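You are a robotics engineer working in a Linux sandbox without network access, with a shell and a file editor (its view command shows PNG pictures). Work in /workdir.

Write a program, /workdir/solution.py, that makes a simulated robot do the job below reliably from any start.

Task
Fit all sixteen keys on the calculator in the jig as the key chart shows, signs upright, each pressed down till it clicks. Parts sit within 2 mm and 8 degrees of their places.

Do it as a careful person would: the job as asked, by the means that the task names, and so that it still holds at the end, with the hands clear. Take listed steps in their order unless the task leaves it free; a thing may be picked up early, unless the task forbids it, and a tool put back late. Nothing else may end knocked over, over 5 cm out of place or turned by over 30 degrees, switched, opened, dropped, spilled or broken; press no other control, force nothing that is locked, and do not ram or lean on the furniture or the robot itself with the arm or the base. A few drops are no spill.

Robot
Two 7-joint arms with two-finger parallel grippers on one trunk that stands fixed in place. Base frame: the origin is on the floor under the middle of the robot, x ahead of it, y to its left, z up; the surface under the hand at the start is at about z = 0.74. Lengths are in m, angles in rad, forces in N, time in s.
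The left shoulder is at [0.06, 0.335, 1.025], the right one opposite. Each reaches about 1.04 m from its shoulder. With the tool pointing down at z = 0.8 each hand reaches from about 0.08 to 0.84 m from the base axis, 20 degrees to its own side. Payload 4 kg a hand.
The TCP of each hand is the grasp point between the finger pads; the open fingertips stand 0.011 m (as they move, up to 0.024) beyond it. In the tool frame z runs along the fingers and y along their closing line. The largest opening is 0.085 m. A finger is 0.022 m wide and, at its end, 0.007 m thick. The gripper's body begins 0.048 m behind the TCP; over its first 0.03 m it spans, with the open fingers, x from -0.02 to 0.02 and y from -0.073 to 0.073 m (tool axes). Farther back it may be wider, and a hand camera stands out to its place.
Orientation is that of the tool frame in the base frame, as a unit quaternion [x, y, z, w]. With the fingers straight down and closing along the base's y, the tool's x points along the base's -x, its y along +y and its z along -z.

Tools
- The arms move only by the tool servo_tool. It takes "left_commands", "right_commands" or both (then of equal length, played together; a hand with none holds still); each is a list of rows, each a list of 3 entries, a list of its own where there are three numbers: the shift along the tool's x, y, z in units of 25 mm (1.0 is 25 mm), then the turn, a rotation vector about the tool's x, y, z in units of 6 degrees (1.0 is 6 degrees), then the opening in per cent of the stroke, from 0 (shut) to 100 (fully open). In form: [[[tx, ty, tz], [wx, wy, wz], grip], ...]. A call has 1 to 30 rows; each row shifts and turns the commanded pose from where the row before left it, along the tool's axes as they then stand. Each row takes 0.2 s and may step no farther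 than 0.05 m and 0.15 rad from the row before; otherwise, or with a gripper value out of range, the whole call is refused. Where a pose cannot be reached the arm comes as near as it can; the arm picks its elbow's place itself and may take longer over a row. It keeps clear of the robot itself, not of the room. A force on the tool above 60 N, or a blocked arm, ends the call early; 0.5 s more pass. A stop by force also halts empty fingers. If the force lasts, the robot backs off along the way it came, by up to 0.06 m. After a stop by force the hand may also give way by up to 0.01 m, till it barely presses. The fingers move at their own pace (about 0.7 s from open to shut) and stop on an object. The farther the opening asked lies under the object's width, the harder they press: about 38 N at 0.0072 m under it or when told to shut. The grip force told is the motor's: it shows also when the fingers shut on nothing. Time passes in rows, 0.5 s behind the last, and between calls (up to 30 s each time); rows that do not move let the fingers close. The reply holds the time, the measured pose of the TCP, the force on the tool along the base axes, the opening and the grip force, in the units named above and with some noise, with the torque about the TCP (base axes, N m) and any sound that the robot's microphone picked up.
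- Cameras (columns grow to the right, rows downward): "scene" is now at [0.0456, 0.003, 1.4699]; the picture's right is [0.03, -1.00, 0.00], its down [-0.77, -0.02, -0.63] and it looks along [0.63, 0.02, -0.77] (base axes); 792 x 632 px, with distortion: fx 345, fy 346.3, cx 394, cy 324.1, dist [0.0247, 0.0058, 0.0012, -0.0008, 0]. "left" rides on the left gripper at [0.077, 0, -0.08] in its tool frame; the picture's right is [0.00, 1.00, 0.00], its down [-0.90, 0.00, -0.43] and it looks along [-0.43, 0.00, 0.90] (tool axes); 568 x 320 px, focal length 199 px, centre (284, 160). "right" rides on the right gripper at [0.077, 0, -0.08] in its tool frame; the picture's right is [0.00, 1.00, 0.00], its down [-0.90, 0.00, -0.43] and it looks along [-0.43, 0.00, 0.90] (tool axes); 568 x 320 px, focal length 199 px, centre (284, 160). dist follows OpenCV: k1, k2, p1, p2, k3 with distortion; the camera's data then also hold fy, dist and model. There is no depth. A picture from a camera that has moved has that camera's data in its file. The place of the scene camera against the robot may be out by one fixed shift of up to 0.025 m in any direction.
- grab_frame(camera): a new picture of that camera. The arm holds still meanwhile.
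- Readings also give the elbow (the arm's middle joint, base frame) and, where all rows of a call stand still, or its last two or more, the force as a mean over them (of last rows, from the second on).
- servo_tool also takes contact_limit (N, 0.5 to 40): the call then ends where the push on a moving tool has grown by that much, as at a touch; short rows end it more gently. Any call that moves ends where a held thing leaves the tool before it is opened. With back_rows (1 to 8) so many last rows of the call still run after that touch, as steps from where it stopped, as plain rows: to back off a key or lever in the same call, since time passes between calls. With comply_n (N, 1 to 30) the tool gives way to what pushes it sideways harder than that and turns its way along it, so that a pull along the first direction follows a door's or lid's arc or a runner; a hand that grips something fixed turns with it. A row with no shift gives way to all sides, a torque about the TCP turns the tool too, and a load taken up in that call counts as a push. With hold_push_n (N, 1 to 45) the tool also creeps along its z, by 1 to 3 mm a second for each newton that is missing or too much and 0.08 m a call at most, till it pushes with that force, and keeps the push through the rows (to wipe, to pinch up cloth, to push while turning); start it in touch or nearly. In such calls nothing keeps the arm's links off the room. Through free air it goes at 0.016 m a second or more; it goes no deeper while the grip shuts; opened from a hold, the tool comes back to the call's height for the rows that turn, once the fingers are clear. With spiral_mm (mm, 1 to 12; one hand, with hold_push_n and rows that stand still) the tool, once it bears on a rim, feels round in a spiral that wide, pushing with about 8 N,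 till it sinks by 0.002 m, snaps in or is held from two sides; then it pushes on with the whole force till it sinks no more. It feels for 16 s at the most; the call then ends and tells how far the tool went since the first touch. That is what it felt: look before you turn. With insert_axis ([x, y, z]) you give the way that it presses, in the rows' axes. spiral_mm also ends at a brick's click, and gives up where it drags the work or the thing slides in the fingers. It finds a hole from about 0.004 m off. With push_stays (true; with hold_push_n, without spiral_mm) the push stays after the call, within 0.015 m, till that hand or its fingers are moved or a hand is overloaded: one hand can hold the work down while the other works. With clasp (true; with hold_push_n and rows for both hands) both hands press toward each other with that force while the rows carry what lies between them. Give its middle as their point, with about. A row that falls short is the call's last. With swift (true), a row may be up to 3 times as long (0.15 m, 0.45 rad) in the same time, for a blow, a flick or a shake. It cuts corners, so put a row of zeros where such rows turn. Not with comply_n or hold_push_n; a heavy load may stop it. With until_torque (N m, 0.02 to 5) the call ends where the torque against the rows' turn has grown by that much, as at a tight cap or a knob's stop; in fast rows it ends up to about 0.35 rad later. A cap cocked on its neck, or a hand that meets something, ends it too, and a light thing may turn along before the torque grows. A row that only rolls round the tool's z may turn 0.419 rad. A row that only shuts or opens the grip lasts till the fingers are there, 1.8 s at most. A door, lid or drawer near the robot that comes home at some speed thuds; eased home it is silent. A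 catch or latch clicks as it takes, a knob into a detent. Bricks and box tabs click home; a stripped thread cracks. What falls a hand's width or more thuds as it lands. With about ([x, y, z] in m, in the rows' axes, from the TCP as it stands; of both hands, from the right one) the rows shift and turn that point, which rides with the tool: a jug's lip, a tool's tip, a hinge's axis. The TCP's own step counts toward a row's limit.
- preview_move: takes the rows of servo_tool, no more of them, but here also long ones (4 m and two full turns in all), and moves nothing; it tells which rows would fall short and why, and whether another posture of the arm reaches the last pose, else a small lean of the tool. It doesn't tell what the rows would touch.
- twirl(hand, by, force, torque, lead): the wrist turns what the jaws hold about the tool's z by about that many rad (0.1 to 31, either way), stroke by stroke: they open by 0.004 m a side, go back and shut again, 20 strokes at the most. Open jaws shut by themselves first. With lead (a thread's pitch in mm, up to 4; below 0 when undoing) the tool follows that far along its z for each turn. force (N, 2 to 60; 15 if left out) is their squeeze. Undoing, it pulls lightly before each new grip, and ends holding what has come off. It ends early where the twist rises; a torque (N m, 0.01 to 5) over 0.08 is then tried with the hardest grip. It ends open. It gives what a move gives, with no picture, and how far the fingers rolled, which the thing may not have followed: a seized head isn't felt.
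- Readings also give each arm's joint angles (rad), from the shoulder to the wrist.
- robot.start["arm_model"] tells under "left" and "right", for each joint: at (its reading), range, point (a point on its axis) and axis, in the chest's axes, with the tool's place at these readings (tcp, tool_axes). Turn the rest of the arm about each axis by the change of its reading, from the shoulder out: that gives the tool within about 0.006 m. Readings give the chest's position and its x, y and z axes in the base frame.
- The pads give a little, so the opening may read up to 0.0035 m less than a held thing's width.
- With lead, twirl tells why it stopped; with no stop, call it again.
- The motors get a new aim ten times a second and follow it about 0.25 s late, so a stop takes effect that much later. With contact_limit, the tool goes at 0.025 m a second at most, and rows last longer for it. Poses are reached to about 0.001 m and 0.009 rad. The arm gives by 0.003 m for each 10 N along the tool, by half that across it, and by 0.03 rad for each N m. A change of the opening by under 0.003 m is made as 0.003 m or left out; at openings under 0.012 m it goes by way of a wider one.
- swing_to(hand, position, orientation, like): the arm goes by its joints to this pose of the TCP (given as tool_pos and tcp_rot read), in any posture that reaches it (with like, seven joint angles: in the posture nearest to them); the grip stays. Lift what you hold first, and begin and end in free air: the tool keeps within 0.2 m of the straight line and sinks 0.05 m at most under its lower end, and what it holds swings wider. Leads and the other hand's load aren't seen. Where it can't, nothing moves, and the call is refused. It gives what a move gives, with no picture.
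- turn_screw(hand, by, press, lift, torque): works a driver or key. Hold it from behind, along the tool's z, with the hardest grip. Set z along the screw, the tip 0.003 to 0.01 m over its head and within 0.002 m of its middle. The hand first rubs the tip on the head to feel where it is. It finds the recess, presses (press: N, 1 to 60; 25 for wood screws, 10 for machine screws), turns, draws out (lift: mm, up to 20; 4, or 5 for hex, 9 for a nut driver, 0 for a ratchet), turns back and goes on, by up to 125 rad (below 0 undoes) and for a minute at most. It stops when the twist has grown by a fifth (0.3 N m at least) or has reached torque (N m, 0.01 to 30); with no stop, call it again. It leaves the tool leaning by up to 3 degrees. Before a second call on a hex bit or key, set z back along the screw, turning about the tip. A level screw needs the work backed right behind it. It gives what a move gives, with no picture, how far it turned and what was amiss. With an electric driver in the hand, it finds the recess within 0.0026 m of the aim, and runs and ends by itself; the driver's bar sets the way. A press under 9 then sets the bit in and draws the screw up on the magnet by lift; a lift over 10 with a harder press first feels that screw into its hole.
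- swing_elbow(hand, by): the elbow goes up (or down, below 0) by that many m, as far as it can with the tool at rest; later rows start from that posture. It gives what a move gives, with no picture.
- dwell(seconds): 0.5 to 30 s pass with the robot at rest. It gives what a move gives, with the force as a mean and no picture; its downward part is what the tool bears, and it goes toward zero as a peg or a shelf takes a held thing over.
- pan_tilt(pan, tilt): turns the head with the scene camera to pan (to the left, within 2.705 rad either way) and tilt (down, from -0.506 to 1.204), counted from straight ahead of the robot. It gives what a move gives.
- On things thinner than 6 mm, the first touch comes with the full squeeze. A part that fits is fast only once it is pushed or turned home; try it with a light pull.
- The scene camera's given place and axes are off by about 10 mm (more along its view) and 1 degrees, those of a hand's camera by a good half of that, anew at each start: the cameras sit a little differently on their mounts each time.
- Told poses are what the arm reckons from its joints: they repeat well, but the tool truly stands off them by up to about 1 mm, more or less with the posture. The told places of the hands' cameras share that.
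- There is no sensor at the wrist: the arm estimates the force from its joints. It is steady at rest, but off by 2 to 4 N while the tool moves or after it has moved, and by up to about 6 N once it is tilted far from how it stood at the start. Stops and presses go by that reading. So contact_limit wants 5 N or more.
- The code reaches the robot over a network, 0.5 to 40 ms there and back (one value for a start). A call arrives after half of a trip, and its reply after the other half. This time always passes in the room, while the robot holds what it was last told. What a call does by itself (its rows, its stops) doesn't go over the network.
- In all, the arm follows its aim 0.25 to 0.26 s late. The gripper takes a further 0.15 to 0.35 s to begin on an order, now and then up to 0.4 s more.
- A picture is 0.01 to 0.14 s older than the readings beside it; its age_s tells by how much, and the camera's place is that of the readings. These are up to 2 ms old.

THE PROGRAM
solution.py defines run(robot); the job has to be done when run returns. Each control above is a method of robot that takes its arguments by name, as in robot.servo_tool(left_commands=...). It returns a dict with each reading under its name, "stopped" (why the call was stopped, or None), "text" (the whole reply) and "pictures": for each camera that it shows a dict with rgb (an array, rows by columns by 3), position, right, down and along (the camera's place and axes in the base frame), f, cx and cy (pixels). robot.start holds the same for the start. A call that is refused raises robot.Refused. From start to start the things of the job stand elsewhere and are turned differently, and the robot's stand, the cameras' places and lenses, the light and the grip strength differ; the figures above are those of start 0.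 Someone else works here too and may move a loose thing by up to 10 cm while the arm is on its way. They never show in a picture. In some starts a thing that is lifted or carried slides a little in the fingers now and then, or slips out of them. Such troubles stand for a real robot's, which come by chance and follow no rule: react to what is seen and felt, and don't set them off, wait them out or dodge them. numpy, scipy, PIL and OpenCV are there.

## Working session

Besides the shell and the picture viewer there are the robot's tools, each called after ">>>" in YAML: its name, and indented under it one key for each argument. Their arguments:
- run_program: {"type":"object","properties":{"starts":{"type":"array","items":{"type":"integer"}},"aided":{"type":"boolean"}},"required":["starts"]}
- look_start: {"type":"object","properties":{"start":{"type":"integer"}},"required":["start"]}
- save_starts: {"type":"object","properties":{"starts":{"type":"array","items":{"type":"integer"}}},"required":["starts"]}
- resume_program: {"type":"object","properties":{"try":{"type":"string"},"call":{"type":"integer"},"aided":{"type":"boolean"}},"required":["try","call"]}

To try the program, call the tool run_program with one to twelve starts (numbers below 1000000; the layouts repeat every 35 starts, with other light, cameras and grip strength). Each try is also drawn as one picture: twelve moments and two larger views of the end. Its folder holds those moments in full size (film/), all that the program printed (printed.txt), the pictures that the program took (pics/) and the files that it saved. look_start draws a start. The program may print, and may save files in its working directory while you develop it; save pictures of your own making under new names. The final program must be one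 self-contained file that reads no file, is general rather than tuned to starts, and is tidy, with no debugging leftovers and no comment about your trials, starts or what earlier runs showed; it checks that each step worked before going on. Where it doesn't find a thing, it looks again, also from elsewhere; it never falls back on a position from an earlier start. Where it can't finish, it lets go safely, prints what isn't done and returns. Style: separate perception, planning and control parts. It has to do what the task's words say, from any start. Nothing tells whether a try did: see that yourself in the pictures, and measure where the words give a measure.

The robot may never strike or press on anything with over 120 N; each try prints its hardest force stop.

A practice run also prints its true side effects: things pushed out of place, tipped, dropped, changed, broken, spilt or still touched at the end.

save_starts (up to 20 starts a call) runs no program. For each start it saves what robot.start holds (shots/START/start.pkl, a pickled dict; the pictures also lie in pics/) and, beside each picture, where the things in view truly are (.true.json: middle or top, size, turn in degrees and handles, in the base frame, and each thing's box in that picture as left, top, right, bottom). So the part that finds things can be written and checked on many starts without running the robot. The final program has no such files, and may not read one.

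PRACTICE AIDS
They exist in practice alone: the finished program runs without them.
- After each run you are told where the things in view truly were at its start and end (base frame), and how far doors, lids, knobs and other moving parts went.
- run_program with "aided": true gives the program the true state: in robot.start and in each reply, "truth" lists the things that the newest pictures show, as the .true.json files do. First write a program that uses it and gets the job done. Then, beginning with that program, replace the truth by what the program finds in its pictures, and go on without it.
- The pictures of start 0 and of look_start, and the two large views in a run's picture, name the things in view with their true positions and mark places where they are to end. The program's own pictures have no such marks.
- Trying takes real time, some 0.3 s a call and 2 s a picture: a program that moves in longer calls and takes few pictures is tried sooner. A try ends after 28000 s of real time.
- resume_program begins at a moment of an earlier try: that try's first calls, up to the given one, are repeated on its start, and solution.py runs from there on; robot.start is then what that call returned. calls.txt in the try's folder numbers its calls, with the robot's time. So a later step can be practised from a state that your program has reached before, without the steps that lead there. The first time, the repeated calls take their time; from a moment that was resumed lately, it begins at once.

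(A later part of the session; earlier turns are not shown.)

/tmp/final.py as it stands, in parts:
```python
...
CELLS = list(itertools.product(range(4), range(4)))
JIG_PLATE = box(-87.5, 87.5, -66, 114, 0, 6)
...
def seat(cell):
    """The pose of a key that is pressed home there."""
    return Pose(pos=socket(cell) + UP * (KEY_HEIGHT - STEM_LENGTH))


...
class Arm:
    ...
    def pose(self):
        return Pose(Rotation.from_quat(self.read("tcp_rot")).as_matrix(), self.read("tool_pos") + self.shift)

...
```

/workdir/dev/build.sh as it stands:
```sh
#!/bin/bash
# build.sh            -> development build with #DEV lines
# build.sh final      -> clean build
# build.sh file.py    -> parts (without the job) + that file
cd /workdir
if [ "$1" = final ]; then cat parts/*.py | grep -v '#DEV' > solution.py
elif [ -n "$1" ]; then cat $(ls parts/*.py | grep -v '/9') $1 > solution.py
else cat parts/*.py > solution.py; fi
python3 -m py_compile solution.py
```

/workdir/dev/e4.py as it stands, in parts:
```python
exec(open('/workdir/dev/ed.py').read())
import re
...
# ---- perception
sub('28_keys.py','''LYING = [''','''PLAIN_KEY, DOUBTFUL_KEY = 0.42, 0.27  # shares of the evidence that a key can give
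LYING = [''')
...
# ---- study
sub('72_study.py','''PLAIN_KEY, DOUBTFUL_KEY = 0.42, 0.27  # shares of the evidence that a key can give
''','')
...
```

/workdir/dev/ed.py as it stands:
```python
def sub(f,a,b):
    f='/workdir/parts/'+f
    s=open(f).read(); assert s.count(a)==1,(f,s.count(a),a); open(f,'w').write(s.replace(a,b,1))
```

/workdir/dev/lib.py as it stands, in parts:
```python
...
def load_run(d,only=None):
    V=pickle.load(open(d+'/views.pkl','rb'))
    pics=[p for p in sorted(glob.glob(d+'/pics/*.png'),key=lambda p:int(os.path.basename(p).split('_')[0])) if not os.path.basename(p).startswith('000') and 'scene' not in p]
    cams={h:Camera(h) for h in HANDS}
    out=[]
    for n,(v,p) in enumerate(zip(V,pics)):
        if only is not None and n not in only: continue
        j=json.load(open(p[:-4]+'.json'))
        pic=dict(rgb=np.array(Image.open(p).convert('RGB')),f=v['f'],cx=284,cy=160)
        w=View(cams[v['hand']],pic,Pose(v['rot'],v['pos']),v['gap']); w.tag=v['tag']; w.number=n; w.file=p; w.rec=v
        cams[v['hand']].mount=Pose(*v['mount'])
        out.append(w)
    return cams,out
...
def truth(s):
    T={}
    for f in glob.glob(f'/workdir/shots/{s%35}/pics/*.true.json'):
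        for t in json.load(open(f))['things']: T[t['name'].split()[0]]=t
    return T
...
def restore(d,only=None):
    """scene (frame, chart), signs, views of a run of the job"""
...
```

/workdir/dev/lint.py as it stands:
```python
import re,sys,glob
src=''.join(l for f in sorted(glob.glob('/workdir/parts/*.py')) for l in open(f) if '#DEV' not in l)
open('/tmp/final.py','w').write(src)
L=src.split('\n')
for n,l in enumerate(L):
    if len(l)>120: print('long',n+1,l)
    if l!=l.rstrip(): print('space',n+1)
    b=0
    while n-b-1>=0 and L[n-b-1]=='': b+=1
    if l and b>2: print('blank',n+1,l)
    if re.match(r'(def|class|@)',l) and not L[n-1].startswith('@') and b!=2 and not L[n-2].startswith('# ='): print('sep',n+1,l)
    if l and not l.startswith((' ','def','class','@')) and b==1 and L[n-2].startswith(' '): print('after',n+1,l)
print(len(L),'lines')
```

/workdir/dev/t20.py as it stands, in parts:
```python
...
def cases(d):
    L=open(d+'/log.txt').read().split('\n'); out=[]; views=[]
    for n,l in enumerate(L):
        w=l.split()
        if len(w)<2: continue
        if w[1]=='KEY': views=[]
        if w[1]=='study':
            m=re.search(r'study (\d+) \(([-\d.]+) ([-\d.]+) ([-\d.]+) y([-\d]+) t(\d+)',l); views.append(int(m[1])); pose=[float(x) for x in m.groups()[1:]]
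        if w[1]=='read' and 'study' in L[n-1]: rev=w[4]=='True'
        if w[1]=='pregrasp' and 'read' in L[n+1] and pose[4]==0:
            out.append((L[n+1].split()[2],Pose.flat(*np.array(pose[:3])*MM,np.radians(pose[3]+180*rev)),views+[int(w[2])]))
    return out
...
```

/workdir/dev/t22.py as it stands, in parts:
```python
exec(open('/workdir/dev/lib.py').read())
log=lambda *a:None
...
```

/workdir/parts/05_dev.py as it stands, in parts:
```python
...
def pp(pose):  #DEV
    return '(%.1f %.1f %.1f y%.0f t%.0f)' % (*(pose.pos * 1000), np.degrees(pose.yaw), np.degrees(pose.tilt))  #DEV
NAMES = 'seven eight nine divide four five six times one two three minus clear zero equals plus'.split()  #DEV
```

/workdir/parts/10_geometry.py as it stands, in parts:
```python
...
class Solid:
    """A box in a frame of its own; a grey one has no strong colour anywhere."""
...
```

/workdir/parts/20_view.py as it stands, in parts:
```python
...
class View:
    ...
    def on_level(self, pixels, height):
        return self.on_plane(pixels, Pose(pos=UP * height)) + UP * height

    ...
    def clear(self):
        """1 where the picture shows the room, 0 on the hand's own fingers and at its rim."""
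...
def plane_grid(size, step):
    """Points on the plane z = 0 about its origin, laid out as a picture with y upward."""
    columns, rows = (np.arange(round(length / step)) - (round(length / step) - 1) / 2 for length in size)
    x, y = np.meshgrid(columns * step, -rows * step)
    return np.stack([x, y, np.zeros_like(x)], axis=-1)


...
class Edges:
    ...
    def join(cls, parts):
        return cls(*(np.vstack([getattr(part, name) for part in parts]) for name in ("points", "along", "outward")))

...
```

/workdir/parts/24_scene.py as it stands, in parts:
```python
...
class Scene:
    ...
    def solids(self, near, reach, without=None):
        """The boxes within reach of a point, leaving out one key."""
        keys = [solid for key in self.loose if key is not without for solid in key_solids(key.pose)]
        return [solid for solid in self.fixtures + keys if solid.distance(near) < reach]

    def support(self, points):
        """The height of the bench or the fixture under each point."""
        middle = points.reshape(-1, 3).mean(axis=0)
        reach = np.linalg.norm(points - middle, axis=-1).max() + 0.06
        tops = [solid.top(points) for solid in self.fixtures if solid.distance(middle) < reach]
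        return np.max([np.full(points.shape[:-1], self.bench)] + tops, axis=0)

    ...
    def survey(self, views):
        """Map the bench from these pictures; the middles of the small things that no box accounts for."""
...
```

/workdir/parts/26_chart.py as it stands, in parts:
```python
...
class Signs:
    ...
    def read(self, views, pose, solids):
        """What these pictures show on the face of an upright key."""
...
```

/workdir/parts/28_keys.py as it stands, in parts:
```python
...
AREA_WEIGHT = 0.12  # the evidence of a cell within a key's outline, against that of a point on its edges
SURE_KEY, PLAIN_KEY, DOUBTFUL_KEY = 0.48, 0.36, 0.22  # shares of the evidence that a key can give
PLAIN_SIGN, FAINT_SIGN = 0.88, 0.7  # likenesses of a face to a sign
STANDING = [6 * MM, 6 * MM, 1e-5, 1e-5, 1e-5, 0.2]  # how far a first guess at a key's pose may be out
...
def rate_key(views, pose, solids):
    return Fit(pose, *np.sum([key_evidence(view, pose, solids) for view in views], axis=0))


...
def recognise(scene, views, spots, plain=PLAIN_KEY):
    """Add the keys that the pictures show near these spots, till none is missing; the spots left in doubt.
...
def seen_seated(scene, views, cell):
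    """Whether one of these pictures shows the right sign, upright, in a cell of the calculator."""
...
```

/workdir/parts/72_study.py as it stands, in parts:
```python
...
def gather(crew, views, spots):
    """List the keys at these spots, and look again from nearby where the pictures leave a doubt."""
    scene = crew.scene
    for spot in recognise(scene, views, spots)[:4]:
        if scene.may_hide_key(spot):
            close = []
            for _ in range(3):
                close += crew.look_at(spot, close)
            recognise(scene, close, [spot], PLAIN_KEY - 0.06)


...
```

```bash
cd /workdir && cat > dev/replay.py <<'EOF'
exec(open('/workdir/dev/lib.py').read())
import re
spots_log=[]
def log(*a):
    if a[0]=='  spot': spots_log.append(a)
for d in sys.argv[1:]:
    VV=pickle.load(open(d+'/views.pkl','rb')); L=[l.split() for l in open(d+'/log.txt')]
    events=[(float(w[0]),w[1],int(w[2]),int(w[4])) for w in L if len(w)>4 and w[1] in('survey','comb')]
    T=np.array([t['centre'] for t in truth(int(d.split('start')[1])).values()])
    scene=None; last=0; out=[]; ncomb=0
    for t,kind,nv,nk in events[:7]:
        idx=[n for n,v in enumerate(VV) if last<v['t']<=t+0.05 and v['tag'] in (('cal','survey') if kind=='survey' else ('comb',))][:nv]; last=t+0.05
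        s,signs,V=restore(d,idx)
        if scene is None: scene=s
        names=[w[2] for w in L if len(w)>2 and w[1]=='FITTED' and float(w[0])<t]
        scene.fitted={CELLS[NAMES.index(n)]:scene.frame@seat(CELLS[NAMES.index(n)]) for n in names[:15]}
        if len(names)==16: scene.fitted={c:scene.frame@seat(c) for c in CELLS if c!=(0,2)}
        spots_log.clear()
        if kind=='survey':
            scene.loose=[]; before=0; doubt=recognise(scene,V,scene.survey(V))
        else:
            if scene.missing<=0: out.append('(comb not needed)'); continue
            before=len(scene.loose)
            hit=V[0].on_level(V[0].centre,0.75)
            area=min([Solid(scene.frame,JIG_PLATE)]+scene.trays,key=lambda a:np.linalg.norm(a.pose(a.extent.mean(axis=0))-hit))
            middle=area.pose(area.extent.mean(axis=0))
            spots=plane_grid(np.ptp(area.extent,axis=0)[:2]+0.014,0.028).reshape(-1,3)@area.pose.rot.T+middle
            spots[:,2]=scene.support(spots)+0.01
            doubt=recognise(scene,V,list(spots))
        odd=['%s %.2f'%(pp(k.pose),rate_key(k.views,k.pose,scene.solids(k.middle,.08,k)).share) for k in scene.loose[before:] if np.linalg.norm(T-k.pose((0,0,-0.01)),axis=1).min()>0.005 or kind=='comb']
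        rej=max([a[7] for a in spots_log if a[1]>18 and a[7]<=PLAIN_KEY] or [0])
        out.append('%s@%.0f was %d now %d doubt %d rej %.2f %s'%(kind,t,nk,len(scene.loose),len(doubt),rej,' '.join(odd)))
    print(d[5:],' | '.join(out),flush=True)
EOF
(python3 dev/replay.py runs/019_start* runs/014_start* > /tmp/r1.txt 2>&1 &) ; timeout 570 python3 dev/replay.py runs/015_start* runs/016_start* > /tmp/r2.txt 2>&1; cat /tmp/r1.txt /tmp/r2.txt
```

```text
019_start1005 survey@100 was 16 now 16 doubt 0 rej 0.00 
019_start1013 survey@103 was 16 now 16 doubt 0 rej 0.00 
019_start1015 survey@109 was 16 now 16 doubt 0 rej 0.00  | survey@391 was 8 now 8 doubt 0 rej 0.00 (478.8 0.3 759.7 y44 t0) 0.82 | survey@816 was 0 now 0 doubt 7 rej 0.31  | comb@831 was 0 now 1 doubt 0 rej 0.00 (679.6 37.5 774.8 y-91 t2) 0.52 | (comb not needed) | (comb not needed) | survey@1071 was 0 now 0 doubt 5 rej 0.35 
019_start11 survey@110 was 16 now 16 doubt 0 rej 0.00 
019_start27 survey@108 was 16 now 16 doubt 0 rej 0.00 
019_start34 survey@97 was 16 now 16 doubt 0 rej 0.00  | survey@381 was 8 now 8 doubt 0 rej 0.00 (479.7 9.2 759.7 y135 t0) 0.86
019_start71023 survey@112 was 16 now 16 doubt 0 rej 0.00 
019_start71035 survey@144 was 15 now 15 doubt 1 rej 0.26  | comb@168 was 15 now 15 doubt 0 rej 0.02  | comb@222 was 16 now 16 doubt 0 rej 0.00 (600.8 -50.2 765.0 y87 t0) 0.57 | survey@536 was 9 now 9 doubt 4 rej 0.28  | comb@559 was 10 now 10 doubt 0 rej 0.00 (600.9 -50.1 765.0 y87 t0) 0.58 | survey@1055 was 0 now 0 doubt 11 rej 0.32  | comb@1078 was 1 now 1 doubt 0 rej 0.00 (600.8 -50.3 765.0 y87 t0) 0.57
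014_start48 survey@150 was 16 now 16 doubt 0 rej 0.00  | survey@488 was 7 now 7 doubt 0 rej 0.00 
014_start53 survey@181 was 16 now 15 doubt 0 rej 0.19  | survey@604 was 4 now 4 doubt 3 rej 0.34 (517.1 57.8 749.6 y93 t60) 0.41 | comb@626 was 4 now 4 doubt 0 rej 0.07  | comb@680 was 4 now 5 doubt 0 rej 0.00 (687.6 -100.1 764.8 y97 t0) 0.54 | (comb not needed) | survey@1030 was 1 now 0 doubt 4 rej 0.30  | survey@1098 was 0 now 0 doubt 0 rej 0.17 
015_start44 survey@100 was 16 now 16 doubt 0 rej 0.00 
015_start45 survey@100 was 16 now 16 doubt 0 rej 0.00 
015_start46 survey@116 was 16 now 16 doubt 0 rej 0.00 
015_start51 survey@109 was 16 now 16 doubt 0 rej 0.00  | survey@397 was 8 now 8 doubt 0 rej 0.00 (474.7 -10.5 751.3 y125 t90) 0.61 (836.5 -164.9 751.8 y98 t131) 0.37 | survey@705 was 1 now 1 doubt 0 rej 0.00 
015_start60 survey@105 was 16 now 16 doubt 0 rej 0.00  | survey@596 was 1 now 1 doubt 0 rej 0.00 (703.0 16.8 754.5 y160 t48) 0.64
015_start67 survey@168 was 15 now 15 doubt 2 rej 0.32  | comb@186 was 15 now 15 doubt 0 rej 0.02  | comb@233 was 16 now 16 doubt 0 rej 0.00 (638.6 201.0 764.8 y90 t0) 0.82 | survey@426 was 13 now 13 doubt 9 rej 0.30 (431.0 -56.6 759.8 y38 t0) 0.83 | comb@440 was 13 now 13 doubt 0 rej 0.00  | comb@490 was 13 now 13 doubt 0 rej -0.22  | comb@536 was 14 now 14 doubt 0 rej 0.00 (639.0 201.2 764.8 y89 t0) 0.83
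015_start88 survey@116 was 15 now 15 doubt 0 rej 0.19  | comb@160 was 15 now 15 doubt 0 rej 0.00  | comb@209 was 15 now 15 doubt 0 rej -0.27  | comb@265 was 16 now 16 doubt 0 rej 0.00 (688.1 -99.6 765.2 y96 t0) 0.61
015_start90 survey@169 was 15 now 15 doubt 2 rej 0.25  | comb@189 was 15 now 15 doubt 0 rej 0.03  | comb@238 was 15 now 15 doubt 0 rej -0.32  | comb@293 was 16 now 16 doubt 0 rej 0.00 (599.8 -50.5 764.6 y87 t0) 0.61 | survey@736 was 4 now 4 doubt 1 rej 0.25 (415.4 -21.0 752.5 y135 t55) 0.73 (782.1 23.4 752.5 y101 t133) 0.38 | survey@930 was 1 now 1 doubt 0 rej 0.00 (766.6 175.3 750.8 y-4 t88) 0.59
016_start36 survey@109 was 16 now 16 doubt 0 rej 0.00  | survey@544 was 4 now 4 doubt 0 rej 0.00 (625.8 250.6 747.6 y16 t89) 0.65
016_start39 survey@99 was 16 now 16 doubt 0 rej 0.00  | survey@265 was 12 now 12 doubt 0 rej 0.00 (406.3 3.2 740.0 y167 t178) 0.68
016_start41 survey@113 was 16 now 16 doubt 0 rej 0.00 
016_start43 survey@105 was 16 now 16 doubt 0 rej 0.00  | survey@470 was 6 now 6 doubt 0 rej 0.00 (378.1 -10.3 760.0 y90 t0) 0.88 | survey@563 was 5 now 5 doubt 0 rej 0.00 (398.8 -10.5 760.0 y136 t0) 0.88 | survey@617 was 5 now 5 doubt 0 rej 0.00 (413.2 1.6 760.0 y151 t0) 0.86
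```

```bash
cd /workdir && grep -B6 "no readable" runs/015_start51/log.txt runs/015_start90/log.txt | cut -d: -f2- | cut -c1-150; cat /tmp/r1.txt | tail -n +10; python3 - <<'EOF'
import glob,numpy as np
# shares of fits accepted with all turns
A=[]
for f in sorted(glob.glob('runs/01[569]_start*/log.txt')):
    for l in open(f):
        w=l.split()
        if len(w)>3 and w[1]=='spot' and w[2]=='1296' and w[-1]=='True':
            sh=float(w[w.index('sh')+1]); ev=float(w[w.index('ev')+1])
            if 0.29<sh<=0.52 and ev>45: A.append((sh,f.split('/')[1][9:],w[0],l[l.index('('):l.index(')')+1],ev,w[-2]))
for a in sorted(A): print(*a)
EOF
```

```text
runs/015_start51/log.txt- 653.4 FITTED four 15 real 1182 cpu 65 mem 343
runs/015_start51/log.txt- 653.4 KEY (836.5 -164.9 751.8 y98 t131)
runs/015_start51/log.txt- 653.4 park left [0.56, 1.129, 0.157, 0.67, -0.141, 1.346, -0.463]
runs/015_start51/log.txt- 661.1   study 112 (837.3 -163.7 750.9 y101 t132) ev 19.81 sh 0.11 newest -0.62
runs/015_start51/log.txt- 666.2   study 113 (854.4 -153.0 778.1 y100 t151) ev -7.33 sh -0.08 newest 0.02
runs/015_start51/log.txt- 673.0   study 114 (844.7 -148.9 759.8 y100 t166) ev -3.39 sh -0.02 newest 0.09
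 673.0 SETBACK no readable key at [ 0.84 -0.16  0.76]
--
runs/015_start90/log.txt- 892.6   press -0.1 [0.18 0.01] [-5.4, 2.0, 11.6] ['snap']
runs/015_start90/log.txt- 893.5 FITTED clear 15 real 1648 cpu 195 mem 369
runs/015_start90/log.txt- 893.5 KEY (782.1 23.4 752.5 y101 t133)
runs/015_start90/log.txt- 895.5   study 137 (780.9 35.3 753.2 y89 t133) ev 17.2 sh 0.08 newest -0.55
runs/015_start90/log.txt- 900.5   study 138 (809.9 34.1 779.3 y90 t108) ev 0.78 sh 0.01 newest -0.07
runs/015_start90/log.txt- 905.0   study 139 (790.5 29.1 783.8 y92 t73) ev -6.09 sh -0.04 newest 0.11
 905.0 SETBACK no readable key at [0.79 0.02 0.76]
014_start53 survey@181 was 16 now 15 doubt 0 rej 0.19  | survey@604 was 4 now 4 doubt 3 rej 0.34 (517.1 57.8 749.6 y93 t60) 0.41 | comb@626 was 4 now 4 doubt 0 rej 0.07  | comb@680 was 4 now 5 doubt 0 rej 0.00 (687.6 -100.1 764.8 y97 t0) 0.54 | (comb not needed) | survey@1030 was 1 now 0 doubt 4 rej 0.30  | survey@1098 was 0 now 0 doubt 0 rej 0.17 
0.31 1015 720.9 (836.1 140.1 748.8 y91 t134) 51.24 4
0.32 67 100.1 (736.1 -181.8 748.7 y92 t133) 60.37 5
0.32 71035 979.3 (778.9 125.2 753.4 y92 t131) 77.18 5
0.37 51 397.3 (836.5 -164.9 751.8 y98 t131) 63.26 4
0.37 71035 457.2 (821.6 -175.4 748.2 y-155 t175) 56.65 2
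0.38 90 736.4 (782.1 23.4 752.5 y101 t133) 49.1 3
0.41 1015 391.2 (575.7 -245.2 759.7 y157 t0) 129.5 5
0.41 49 97.8 (553.4 -151.8 754.2 y53 t53) 120.16 5
0.42 71035 103.1 (818.3 -174.4 760.0 y25 t0) 104.73 4
0.42 71035 222.2 (600.8 -50.2 765.0 y87 t0) 84.38 5
0.43 67 334.4 (700.0 -110.1 759.8 y107 t0) 129.9 5
0.43 71035 1078.4 (600.8 -50.3 765.0 y87 t0) 84.66 5
0.44 1015 391.2 (644.8 -50.6 759.7 y132 t0) 134.06 5
0.44 46 116.1 (779.5 190.1 760.7 y4 t0) 147.78 5
0.44 50 442.9 (680.9 -96.8 748.2 y-12 t88) 151.65 5
0.44 71035 558.8 (600.9 -50.1 765.0 y87 t0) 87.95 5
0.44 88 116.4 (768.1 -73.0 760.2 y114 t0) 131.59 5
0.45 67 334.4 (554.4 -303.0 759.8 y36 t0) 155.33 5
0.45 71035 457.2 (741.7 238.1 752.3 y-4 t86) 169.44 5
0.46 39 265.2 (745.9 -21.4 760.6 y107 t0) 135.81 5
0.47 27 107.5 (652.1 -272.8 759.6 y128 t0) 154.2 5
0.47 39 265.2 (521.5 91.4 760.6 y63 t0) 135.48 5
0.47 49 159.7 (553.6 -151.7 753.6 y53 t56) 148.51 5
0.47 50 108.6 (680.7 -97.4 747.3 y-12 t93) 166.37 5
0.47 71035 457.2 (582.3 -233.9 760.0 y13 t0) 148.85 5
0.47 90 99.9 (817.1 -175.3 759.6 y26 t0) 146.09 5
0.48 49 265.6 (553.5 -151.5 754.1 y50 t53) 148.92 5
0.48 61 115.6 (682.4 -427.8 760.5 y37 t0) 166.92 5
0.48 67 100.1 (699.3 -110.4 759.8 y105 t0) 160.7 5
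0.48 67 334.4 (427.6 -290.5 758.8 y37 t12) 152.41 5
0.51 50 442.9 (763.2 138.0 748.2 y-7 t88) 181.19 5
0.51 71035 103.1 (741.3 238.1 751.6 y-137 t88) 187.81 5
0.52 49 265.6 (423.4 -63.0 747.0 y133 t90) 193.7 5
```

```bash
cd /workdir && pkill -f replay.py; tail -n +11 /tmp/r1.txt; cat > /tmp/e.py <<'EOF'
exec(open('/workdir/dev/ed.py').read())
sub('28_keys.py','''SURE_KEY, PLAIN_KEY, DOUBTFUL_KEY = 0.48, 0.36, 0.22  # shares of the evidence that a key can give
''','''SURE_KEY, PLAIN_KEY, LIKELY_KEY, DOUBTFUL_KEY = 0.48, 0.42, 0.3, 0.22  # shares of the evidence that a key can give
''')
sub('72_study.py','''    for spot in recognise(scene, views, spots)[:4]:
''','''    doubtful = recognise(scene, views, spots)
    for spot in doubtful[:3 + scene.missing]:
''')
sub('72_study.py','''[spot], PLAIN_KEY - 0.06)''','''[spot], LIKELY_KEY)''')
EOF
python3 /tmp/e.py && python3 dev/lint.py && dev/build.sh && cat > dev/t23.py <<'EOF'
exec(open('/workdir/dev/lib.py').read())
log=lambda *a:None
for d in sorted(glob.glob('runs/01[569]_start*')):
    VV=pickle.load(open(d+'/views.pkl','rb'))
    idx=[n for n,v in enumerate(VV) if v['tag']=='check'][:3]
    scene,signs,V=restore(d,idx)
    n=[sum(seen_seated(scene,[v],c) for v in V) for c in CELLS]
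    print(d[9:],min(n),end='; ')
EOF
python3 dev/t23.py
```

```text
2294 lines
start44 3; start45 2; start46 3; start51 3; start60 3; start67 2; start88 3; start90 3; start36 3; start39 2; start41 3; start43 3; start49 3; start50 3; start61 3; start62 3; start1005 1; start1013 3; start1015 2; start11 3; start27 3; start34 3; start71023 3; start71035 3; 
```

>>> run_program:
  starts: [1015,71035,73,40,52,56,58,59]

```text
start 1015: the program ran to its end; ended at 637 s after 590 calls; force stops 0; side effects: none; picture: runs/020_start1015/film.png
truly, at the start (base frame, m): seven key middle [0.501, 0.161, 0.75], turned -142.0 degrees; eight key middle [0.701, 0.321, 0.75], turned -94.0 degrees; nine key middle [0.774, 0.091, 0.75], turned -24.0 degrees; divide key middle [0.576, -0.246, 0.75], turned -23.0 degrees; four key middle [0.779, 0.313, 0.75], turned 0.0 degrees; five key middle [0.883, -0.168, 0.75], turned -64.0 degrees; six key middle [0.678, -0.224, 0.75], turned -177.0 degrees; times key middle [0.491, -0.041, 0.75], turned -3.0 degrees; one key middle [0.525, 0.074, 0.75], turned -163.0 degrees; two key middle [0.658, 0.314, 0.75], turned 129.0 degrees; three key middle [0.532, 0.115, 0.75], turned -119.0 degrees; minus key middle [0.645, -0.051, 0.75], turned 133.0 degrees; clear key middle [0.495, -0.103, 0.75], turned -96.0 degrees; zero key middle [0.779, 0.151, 0.75], turned 35.0 degrees; equals key middle [0.508, 0.222, 0.75], turned -130.0 degrees; plus key middle [0.464, 0.025, 0.75], turned 137.0 degrees
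truly, at the end (base frame, m): seven key middle [0.681, 0.091, 0.766], turned -90.0 degrees; eight key middle [0.681, 0.064, 0.766], turned -89.0 degrees; nine key middle [0.681, 0.037, 0.766], turned -90.0 degrees; divide key middle [0.681, 0.011, 0.766], turned 90.0 degrees; four key middle [0.659, 0.091, 0.766], turned -90.0 degrees; five key middle [0.659, 0.064, 0.766], turned -90.0 degrees; six key middle [0.66, 0.037, 0.766], turned -90.0 degrees; times key middle [0.659, 0.01, 0.766], turned 90.0 degrees; one key middle [0.637, 0.091, 0.766], turned -90.0 degrees; two key middle [0.637, 0.064, 0.766], turned -90.0 degrees; three key middle [0.637, 0.037, 0.766], turned -89.0 degrees; minus key middle [0.637, 0.011, 0.766], turned -90.0 degrees; clear key middle [0.615, 0.091, 0.766], turned -90.0 degrees; zero key middle [0.615, 0.064, 0.766], turned -90.0 degrees; equals key middle [0.615, 0.037, 0.766], turned 90.0 degrees; plus key middle [0.615, 0.01, 0.766], turned -90.0 degrees
all sixteen keys are fitted

start 71035: the program ran to its end; ended at 1042 s after 839 calls; force stops 0; side effects: none; picture: runs/020_start71035/film.png
truly, at the start (base frame, m): seven key middle [0.474, 0.164, 0.75], turned -112.0 degrees; eight key middle [0.511, 0.1, 0.75], turned 102.0 degrees; nine key middle [0.732, 0.237, 0.751], turned 4.0 degrees; divide key middle [0.592, -0.175, 0.75], turned -7.0 degrees; four key middle [0.576, 0.386, 0.75], turned 133.0 degrees; five key middle [0.677, -0.188, 0.75], turned 14.0 degrees; six key middle [0.498, -0.019, 0.75], turned 101.0 degrees; times key middle [0.582, -0.234, 0.75], turned 14.0 degrees; one key middle [0.748, -0.014, 0.75], turned 29.0 degrees; two key middle [0.434, 0.29, 0.75],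 turned -147.0 degrees; three key middle [0.736, 0.117, 0.75], turned -99.0 degrees; minus key middle [0.818, -0.175, 0.75], turned 24.0 degrees; clear key middle [0.734, -0.074, 0.75], turned 134.0 degrees; zero key middle [0.664, 0.371, 0.75], turned 40.0 degrees; equals key middle [0.447, 0.218, 0.75], turned 12.0 degrees; plus key middle [0.601, -0.05, 0.755], turned -93.0 degrees
truly, at the end (base frame, m): seven key middle [0.631, 0.14, 0.766], turned -90.0 degrees; eight key middle [0.631, 0.113, 0.766], turned -90.0 degrees; nine key middle [0.631, 0.086, 0.766], turned -90.0 degrees; divide key middle [0.631, 0.06, 0.766], turned 90.0 degrees; four key middle [0.609, 0.141, 0.766], turned -90.0 degrees; five key middle [0.609, 0.114, 0.766], turned -90.0 degrees; six key middle [0.609, 0.087, 0.766], turned -87.0 degrees; times key middle [0.609, 0.059, 0.766], turned -91.0 degrees; one key middle [0.587, 0.141, 0.766], turned -89.0 degrees; two key middle [0.587, 0.113, 0.766], turned -92.0 degrees; three key middle [0.587, 0.086, 0.766], turned -90.0 degrees; minus key middle [0.587, 0.06, 0.766], turned -89.0 degrees; clear key middle [0.565, 0.141, 0.766], turned -90.0 degrees; zero key middle [0.565, 0.113, 0.766], turned -90.0 degrees; equals key middle [0.565, 0.087, 0.766], turned -90.0 degrees; plus key middle [0.565, 0.06, 0.766], turned 90.0 degrees
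setback: no readable key at [0.74 0.12 0.75]
all sixteen keys are fitted

start 73: the program ran to its end; ended at 692 s after 644 calls; force stops 0; side effects: none; picture: runs/020_start73/film.png
truly, at the start (base frame, m): seven key middle [0.561, 0.318, 0.75], turned 121.0 degrees; eight key middle [0.637, 0.305, 0.75], turned 115.0 degrees; nine key middle [0.58, 0.268, 0.75], turned -157.0 degrees; divide key middle [0.399, -0.248, 0.75], turned 124.0 degrees; four key middle [0.386, 0.09, 0.75], turned -88.0 degrees; five key middle [0.441, -0.128, 0.75], turned 56.0 degrees; six key middle [0.519, -0.284, 0.75], turned 170.0 degrees; times key middle [0.757, -0.251, 0.75], turned 129.0 degrees; one key middle [0.705, -0.126, 0.75], turned -89.0 degrees; two key middle [0.698, 0.043, 0.75], turned 174.0 degrees; three key middle [0.373, 0.175, 0.75], turned 121.0 degrees; minus key middle [0.47, 0.062, 0.75], turned -31.0 degrees; clear key middle [0.392, -0.042, 0.75], turned 94.0 degrees; zero key middle [0.64, -0.099, 0.75], turned -30.0 degrees; equals key middle [0.398, 0.261, 0.75], turned -122.0 degrees; plus key middle [0.594, -0.313, 0.75], turned 174.0 degrees
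truly, at the end (base frame, m): seven key middle [0.581, 0.041, 0.766], turned -91.0 degrees; eight key middle [0.581, 0.014, 0.766], turned -90.0 degrees; nine key middle [0.581, -0.013, 0.766], turned -90.0 degrees; divide key middle [0.581, -0.04, 0.766], turned -90.0 degrees; four key middle [0.559, 0.041, 0.766], turned -90.0 degrees; five key middle [0.559, 0.014, 0.766], turned -90.0 degrees; six key middle [0.559, -0.013, 0.766], turned -90.0 degrees; times key middle [0.559, -0.04, 0.766], turned -90.0 degrees; one key middle [0.537, 0.041, 0.766], turned -90.0 degrees; two key middle [0.537, 0.014, 0.766], turned -90.0 degrees; three key middle [0.537, -0.013, 0.766], turned -90.0 degrees; minus key middle [0.537, -0.04, 0.766], turned 90.0 degrees; clear key middle [0.515, 0.041, 0.766], turned -90.0 degrees; zero key middle [0.515, 0.014, 0.766], turned 90.0 degrees; equals key middle [0.515, -0.013, 0.766], turned 90.0 degrees; plus key middle [0.515, -0.04, 0.766], turned 89.0 degrees
setback: the right arm was stopped: stopped in row 5 (right hand): the held thing left the tool; the commanded pose is now the measured one
setback: the left arm was stopped: stopped in row 3 (left hand): the held thing left the tool; the commanded pose is now the measured one
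all sixteen keys are fitted

start 40: the program ran to its end; ended at 588 s after 546 calls; force stops 0; side effects: none; picture: runs/020_start40/film.png
truly, at the start (base frame, m): seven key middle [0.441, 0.085, 0.75], turned -17.0 degrees; eight key middle [0.608, 0.249, 0.75], turned 76.0 degrees; nine key middle [0.402, -0.019, 0.75], turned -38.0 degrees; divide key middle [0.545, -0.151, 0.75], turned -154.0 degrees; four key middle [0.599, 0.193, 0.75], turned 88.0 degrees; five key middle [0.38, -0.245, 0.75], turned 71.0 degrees; six key middle [0.788, -0.245, 0.75], turned -143.0 degrees; times key middle [0.616, -0.334, 0.75], turned 108.0 degrees; one key middle [0.704, -0.132, 0.75], turned -86.0 degrees; two key middle [0.472, 0.279, 0.75], turned 32.0 degrees; three key middle [0.443, -0.019, 0.75], turned 106.0 degrees; minus key middle [0.533, -0.32, 0.75], turned 99.0 degrees; clear key middle [0.428, -0.259, 0.75], turned 36.0 degrees; zero key middle [0.435, -0.216, 0.75], turned -18.0 degrees; equals key middle [0.444, -0.149, 0.75], turned -2.0 degrees; plus key middle [0.681, -0.277, 0.75], turned 143.0 degrees
truly, at the end (base frame, m): seven key middle [0.581, -0.009, 0.766], turned -90.0 degrees; eight key middle [0.581, -0.037, 0.766], turned -90.0 degrees; nine key middle [0.581, -0.063, 0.766], turned -90.0 degrees; divide key middle [0.581, -0.091, 0.766], turned 90.0 degrees; four key middle [0.559, -0.01, 0.766], turned -90.0 degrees; five key middle [0.559, -0.036, 0.766], turned -90.0 degrees; six key middle [0.559, -0.063, 0.766], turned -90.0 degrees; times key middle [0.559, -0.09, 0.766], turned -90.0 degrees; one key middle [0.537, -0.009, 0.766], turned -90.0 degrees; two key middle [0.537, -0.037,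 0.766], turned -90.0 degrees; three key middle [0.537, -0.063, 0.766], turned -90.0 degrees; minus key middle [0.537, -0.09, 0.766], turned -90.0 degrees; clear key middle [0.515, -0.009, 0.766], turned -90.0 degrees; zero key middle [0.515, -0.036, 0.766], turned 90.0 degrees; equals key middle [0.515, -0.063, 0.766], turned -90.0 degrees; plus key middle [0.515, -0.09, 0.766], turned -90.0 degrees
all sixteen keys are fitted

start 52: the program ran to its end; ended at 594 s after 551 calls; force stops 0; side effects: none; picture: runs/020_start52/film.png
truly, at the start (base frame, m): seven key middle [0.657, 0.048, 0.75], turned -42.0 degrees; eight key middle [0.388, -0.034, 0.75], turned 40.0 degrees; nine key middle [0.402, 0.11, 0.75], turned -50.0 degrees; divide key middle [0.436, -0.267, 0.75], turned -102.0 degrees; four key middle [0.681, -0.091, 0.75], turned -93.0 degrees; five key middle [0.708, 0.03, 0.75], turned 37.0 degrees; six key middle [0.376, -0.076, 0.75], turned 37.0 degrees; times key middle [0.513, -0.342, 0.75], turned 23.0 degrees; one key middle [0.649, -0.326, 0.75], turned -2.0 degrees; two key middle [0.426, -0.174, 0.75], turned 164.0 degrees; three key middle [0.706, 0.252, 0.75], turned -83.0 degrees; minus key middle [0.436, -0.102, 0.75], turned 33.0 degrees; clear key middle [0.702, -0.156, 0.75], turned 87.0 degrees; zero key middle [0.682, 0.188, 0.75], turned -116.0 degrees; equals key middle [0.441, -0.029, 0.75], turned -53.0 degrees; plus key middle [0.708, -0.201, 0.75], turned 160.0 degrees
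truly, at the end (base frame, m): seven key middle [0.582, -0.01, 0.766], turned -90.0 degrees; eight key middle [0.582, -0.036, 0.766], turned -90.0 degrees; nine key middle [0.582, -0.064, 0.766], turned -90.0 degrees; divide key middle [0.582, -0.09, 0.766], turned 90.0 degrees; four key middle [0.559, -0.009, 0.766], turned -90.0 degrees; five key middle [0.56, -0.037, 0.766], turned -90.0 degrees; six key middle [0.56, -0.063, 0.766], turned -90.0 degrees; times key middle [0.56, -0.09, 0.766], turned -90.0 degrees; one key middle [0.538, -0.009, 0.766], turned -90.0 degrees; two key middle [0.538, -0.036, 0.766], turned -90.0 degrees; three key middle [0.538, -0.064, 0.766], turned -90.0 degrees; minus key middle [0.538, -0.091, 0.766], turned -90.0 degrees; clear key middle [0.515, -0.009, 0.766], turned -90.0 degrees; zero key middle [0.516, -0.037, 0.766], turned 90.0 degrees; equals key middle [0.516, -0.064, 0.766], turned 90.0 degrees; plus key middle [0.516, -0.09, 0.766], turned -90.0 degrees
all sixteen keys are fitted

start 56: the program ran to its end; ended at 635 s after 578 calls; force stops 0; side effects: none; picture: runs/020_start56/film.png
truly, at the start (base frame, m): seven key middle [0.742, 0.253, 0.75], turned -138.0 degrees; eight key middle [0.513, -0.025, 0.75], turned 153.0 degrees; nine key middle [0.487, 0.293, 0.75], turned -54.0 degrees; divide key middle [0.489, 0.166, 0.75], turned -140.0 degrees; four key middle [0.598, 0.093, 0.75], turned 119.0 degrees; five key middle [0.759, -0.281, 0.75], turned -16.0 degrees; six key middle [0.495, -0.262, 0.75], turned -51.0 degrees; times key middle [0.612, -0.093, 0.75], turned -47.0 degrees; one key middle [0.562, 0.005, 0.75], turned -51.0 degrees; two key middle [0.536,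 0.303, 0.75], turned 52.0 degrees; three key middle [0.501, 0.097, 0.75], turned 162.0 degrees; minus key middle [0.535, -0.209, 0.75], turned 65.0 degrees; clear key middle [0.711, -0.293, 0.75], turned 17.0 degrees; zero key middle [0.656, 0.092, 0.75], turned -129.0 degrees; equals key middle [0.785, 0.086, 0.75], turned -145.0 degrees; plus key middle [0.49, -0.127, 0.75], turned 28.0 degrees
truly, at the end (base frame, m): seven key middle [0.681, 0.04, 0.766], turned -90.0 degrees; eight key middle [0.681, 0.013, 0.766], turned -90.0 degrees; nine key middle [0.681, -0.013, 0.766], turned -90.0 degrees; divide key middle [0.682, -0.04, 0.766], turned 90.0 degrees; four key middle [0.659, 0.04, 0.766], turned -90.0 degrees; five key middle [0.659, 0.013, 0.766], turned -90.0 degrees; six key middle [0.659, -0.014, 0.766], turned -90.0 degrees; times key middle [0.66, -0.041, 0.766], turned 90.0 degrees; one key middle [0.637, 0.041, 0.766], turned -90.0 degrees; two key middle [0.637, 0.013, 0.766], turned -89.0 degrees; three key middle [0.637, -0.013, 0.766], turned -90.0 degrees; minus key middle [0.638, -0.04, 0.766], turned -90.0 degrees; clear key middle [0.615, 0.041, 0.766], turned -89.0 degrees; zero key middle [0.615, 0.013, 0.766], turned 90.0 degrees; equals key middle [0.615, -0.014, 0.766], turned 90.0 degrees; plus key middle [0.616, -0.041, 0.766], turned -90.0 degrees
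all sixteen keys are fitted

start 58: the program ran to its end; ended at 582 s after 534 calls; force stops 0; side effects: none; picture: runs/020_start58/film.png
truly, at the start (base frame, m): seven key middle [0.643, -0.043, 0.75], turned 117.0 degrees; eight key middle [0.537, 0.155, 0.75], turned -39.0 degrees; nine key middle [0.684, 0.349, 0.75], turned -111.0 degrees; divide key middle [0.486, 0.024, 0.75], turned -76.0 degrees; four key middle [0.583, 0.393, 0.75], turned -92.0 degrees; five key middle [0.513, -0.241, 0.75], turned 53.0 degrees; six key middle [0.483, 0.082, 0.75], turned 115.0 degrees; times key middle [0.451, -0.095, 0.75], turned 112.0 degrees; one key middle [0.462, 0.142, 0.75], turned -40.0 degrees; two key middle [0.546, -0.044, 0.75], turned 119.0 degrees; three key middle [0.689, 0.152, 0.75], turned -105.0 degrees; minus key middle [0.57, -0.227, 0.75], turned 4.0 degrees; clear key middle [0.79, -0.157, 0.75], turned 144.0 degrees; zero key middle [0.73, 0.119, 0.75], turned 126.0 degrees; equals key middle [0.505, 0.354, 0.75], turned -97.0 degrees; plus key middle [0.476, -0.14, 0.75], turned 99.0 degrees
truly, at the end (base frame, m): seven key middle [0.631, 0.091, 0.766], turned -90.0 degrees; eight key middle [0.631, 0.063, 0.766], turned -91.0 degrees; nine key middle [0.631, 0.036, 0.766], turned -89.0 degrees; divide key middle [0.631, 0.01, 0.766], turned 90.0 degrees; four key middle [0.609, 0.09, 0.766], turned -90.0 degrees; five key middle [0.609, 0.064, 0.766], turned -90.0 degrees; six key middle [0.609, 0.036, 0.766], turned -89.0 degrees; times key middle [0.609, 0.009, 0.766], turned -90.0 degrees; one key middle [0.587, 0.091, 0.766], turned -89.0 degrees; two key middle [0.587, 0.064, 0.766], turned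 -90.0 degrees; three key middle [0.587, 0.036, 0.766], turned -90.0 degrees; minus key middle [0.587, 0.01, 0.766], turned -90.0 degrees; clear key middle [0.565, 0.09, 0.766], turned -90.0 degrees; zero key middle [0.565, 0.063, 0.766], turned -90.0 degrees; equals key middle [0.565, 0.036, 0.766], turned 90.0 degrees; plus key middle [0.565, 0.01, 0.766], turned -90.0 degrees
all sixteen keys are fitted

start 59: the program ran to its end; ended at 769 s after 709 calls; force stops 0; side effects: none; picture: runs/020_start59/film.png
truly, at the start (base frame, m): seven key middle [0.372, 0.011, 0.75], turned -93.0 degrees; eight key middle [0.688, -0.07, 0.75], turned -60.0 degrees; nine key middle [0.417, 0.011, 0.75], turned -1.0 degrees; divide key middle [0.639, -0.367, 0.75], turned 11.0 degrees; four key middle [0.445, 0.105, 0.75], turned -89.0 degrees; five key middle [0.547, -0.147, 0.75], turned 11.0 degrees; six key middle [0.495, -0.149, 0.75], turned 104.0 degrees; times key middle [0.681, -0.331, 0.75], turned -164.0 degrees; one key middle [0.515, -0.389, 0.75], turned -142.0 degrees; two key middle [0.691, -0.02, 0.75], turned -115.0 degrees; three key middle [0.47, -0.012, 0.75], turned -130.0 degrees; minus key middle [0.374, -0.057, 0.75], turned -109.0 degrees; clear key middle [0.412, -0.038, 0.75], turned -89.0 degrees; zero key middle [0.509, 0.049, 0.75], turned 75.0 degrees; equals key middle [0.407, -0.147, 0.75], turned -89.0 degrees; plus key middle [0.341, -0.297, 0.75], turned -179.0 degrees
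truly, at the end (base frame, m): seven key middle [0.582, -0.009, 0.766], turned -90.0 degrees; eight key middle [0.582, -0.036, 0.766], turned -89.0 degrees; nine key middle [0.582, -0.063, 0.766], turned -90.0 degrees; divide key middle [0.582, -0.089, 0.766], turned -90.0 degrees; four key middle [0.56, -0.009, 0.766], turned -91.0 degrees; five key middle [0.56, -0.036, 0.766], turned -91.0 degrees; six key middle [0.56, -0.063, 0.766], turned -90.0 degrees; times key middle [0.56, -0.09, 0.766], turned 90.0 degrees; one key middle [0.538, -0.009, 0.766], turned -90.0 degrees; two key middle [0.538, -0.036, 0.766], turned -90.0 degrees; three key middle [0.538, -0.063, 0.766], turned -91.0 degrees; minus key middle [0.538, -0.089, 0.766], turned 90.0 degrees; clear key middle [0.516, -0.009, 0.766], turned -90.0 degrees; zero key middle [0.516, -0.036, 0.766], turned -90.0 degrees; equals key middle [0.516, -0.063, 0.766], turned -90.0 degrees; plus key middle [0.516, -0.09, 0.766], turned 90.0 degrees
setback: the left arm was stopped: stopped in row 5 (left hand): the held thing left the tool; the commanded pose is now the measured one
setback: the right arm was stopped: stopped in row 9 (right hand): the held thing left the tool; the commanded pose is now the measured one
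all sixteen keys are fitted
```

```bash
cd /workdir && dev/build.sh final && python3 dev/lint.py; wc -l solution.py; grep -nE '#DEV|log\(|TAG|keep\(|NAMES|pickle|TimeUp|open\(|truth|start [0-9]' solution.py; python3 -c "import ast;ast.parse(open('solution.py').read());print('ok')"
```

```text
2294 lines
2293 solution.py
861:            odds -= pixels / 16 * np.log(1.03 - np.maximum(likeness, 0) ** 2)
871:            picture = np.log(np.float32(picture) + 10)
ok
```

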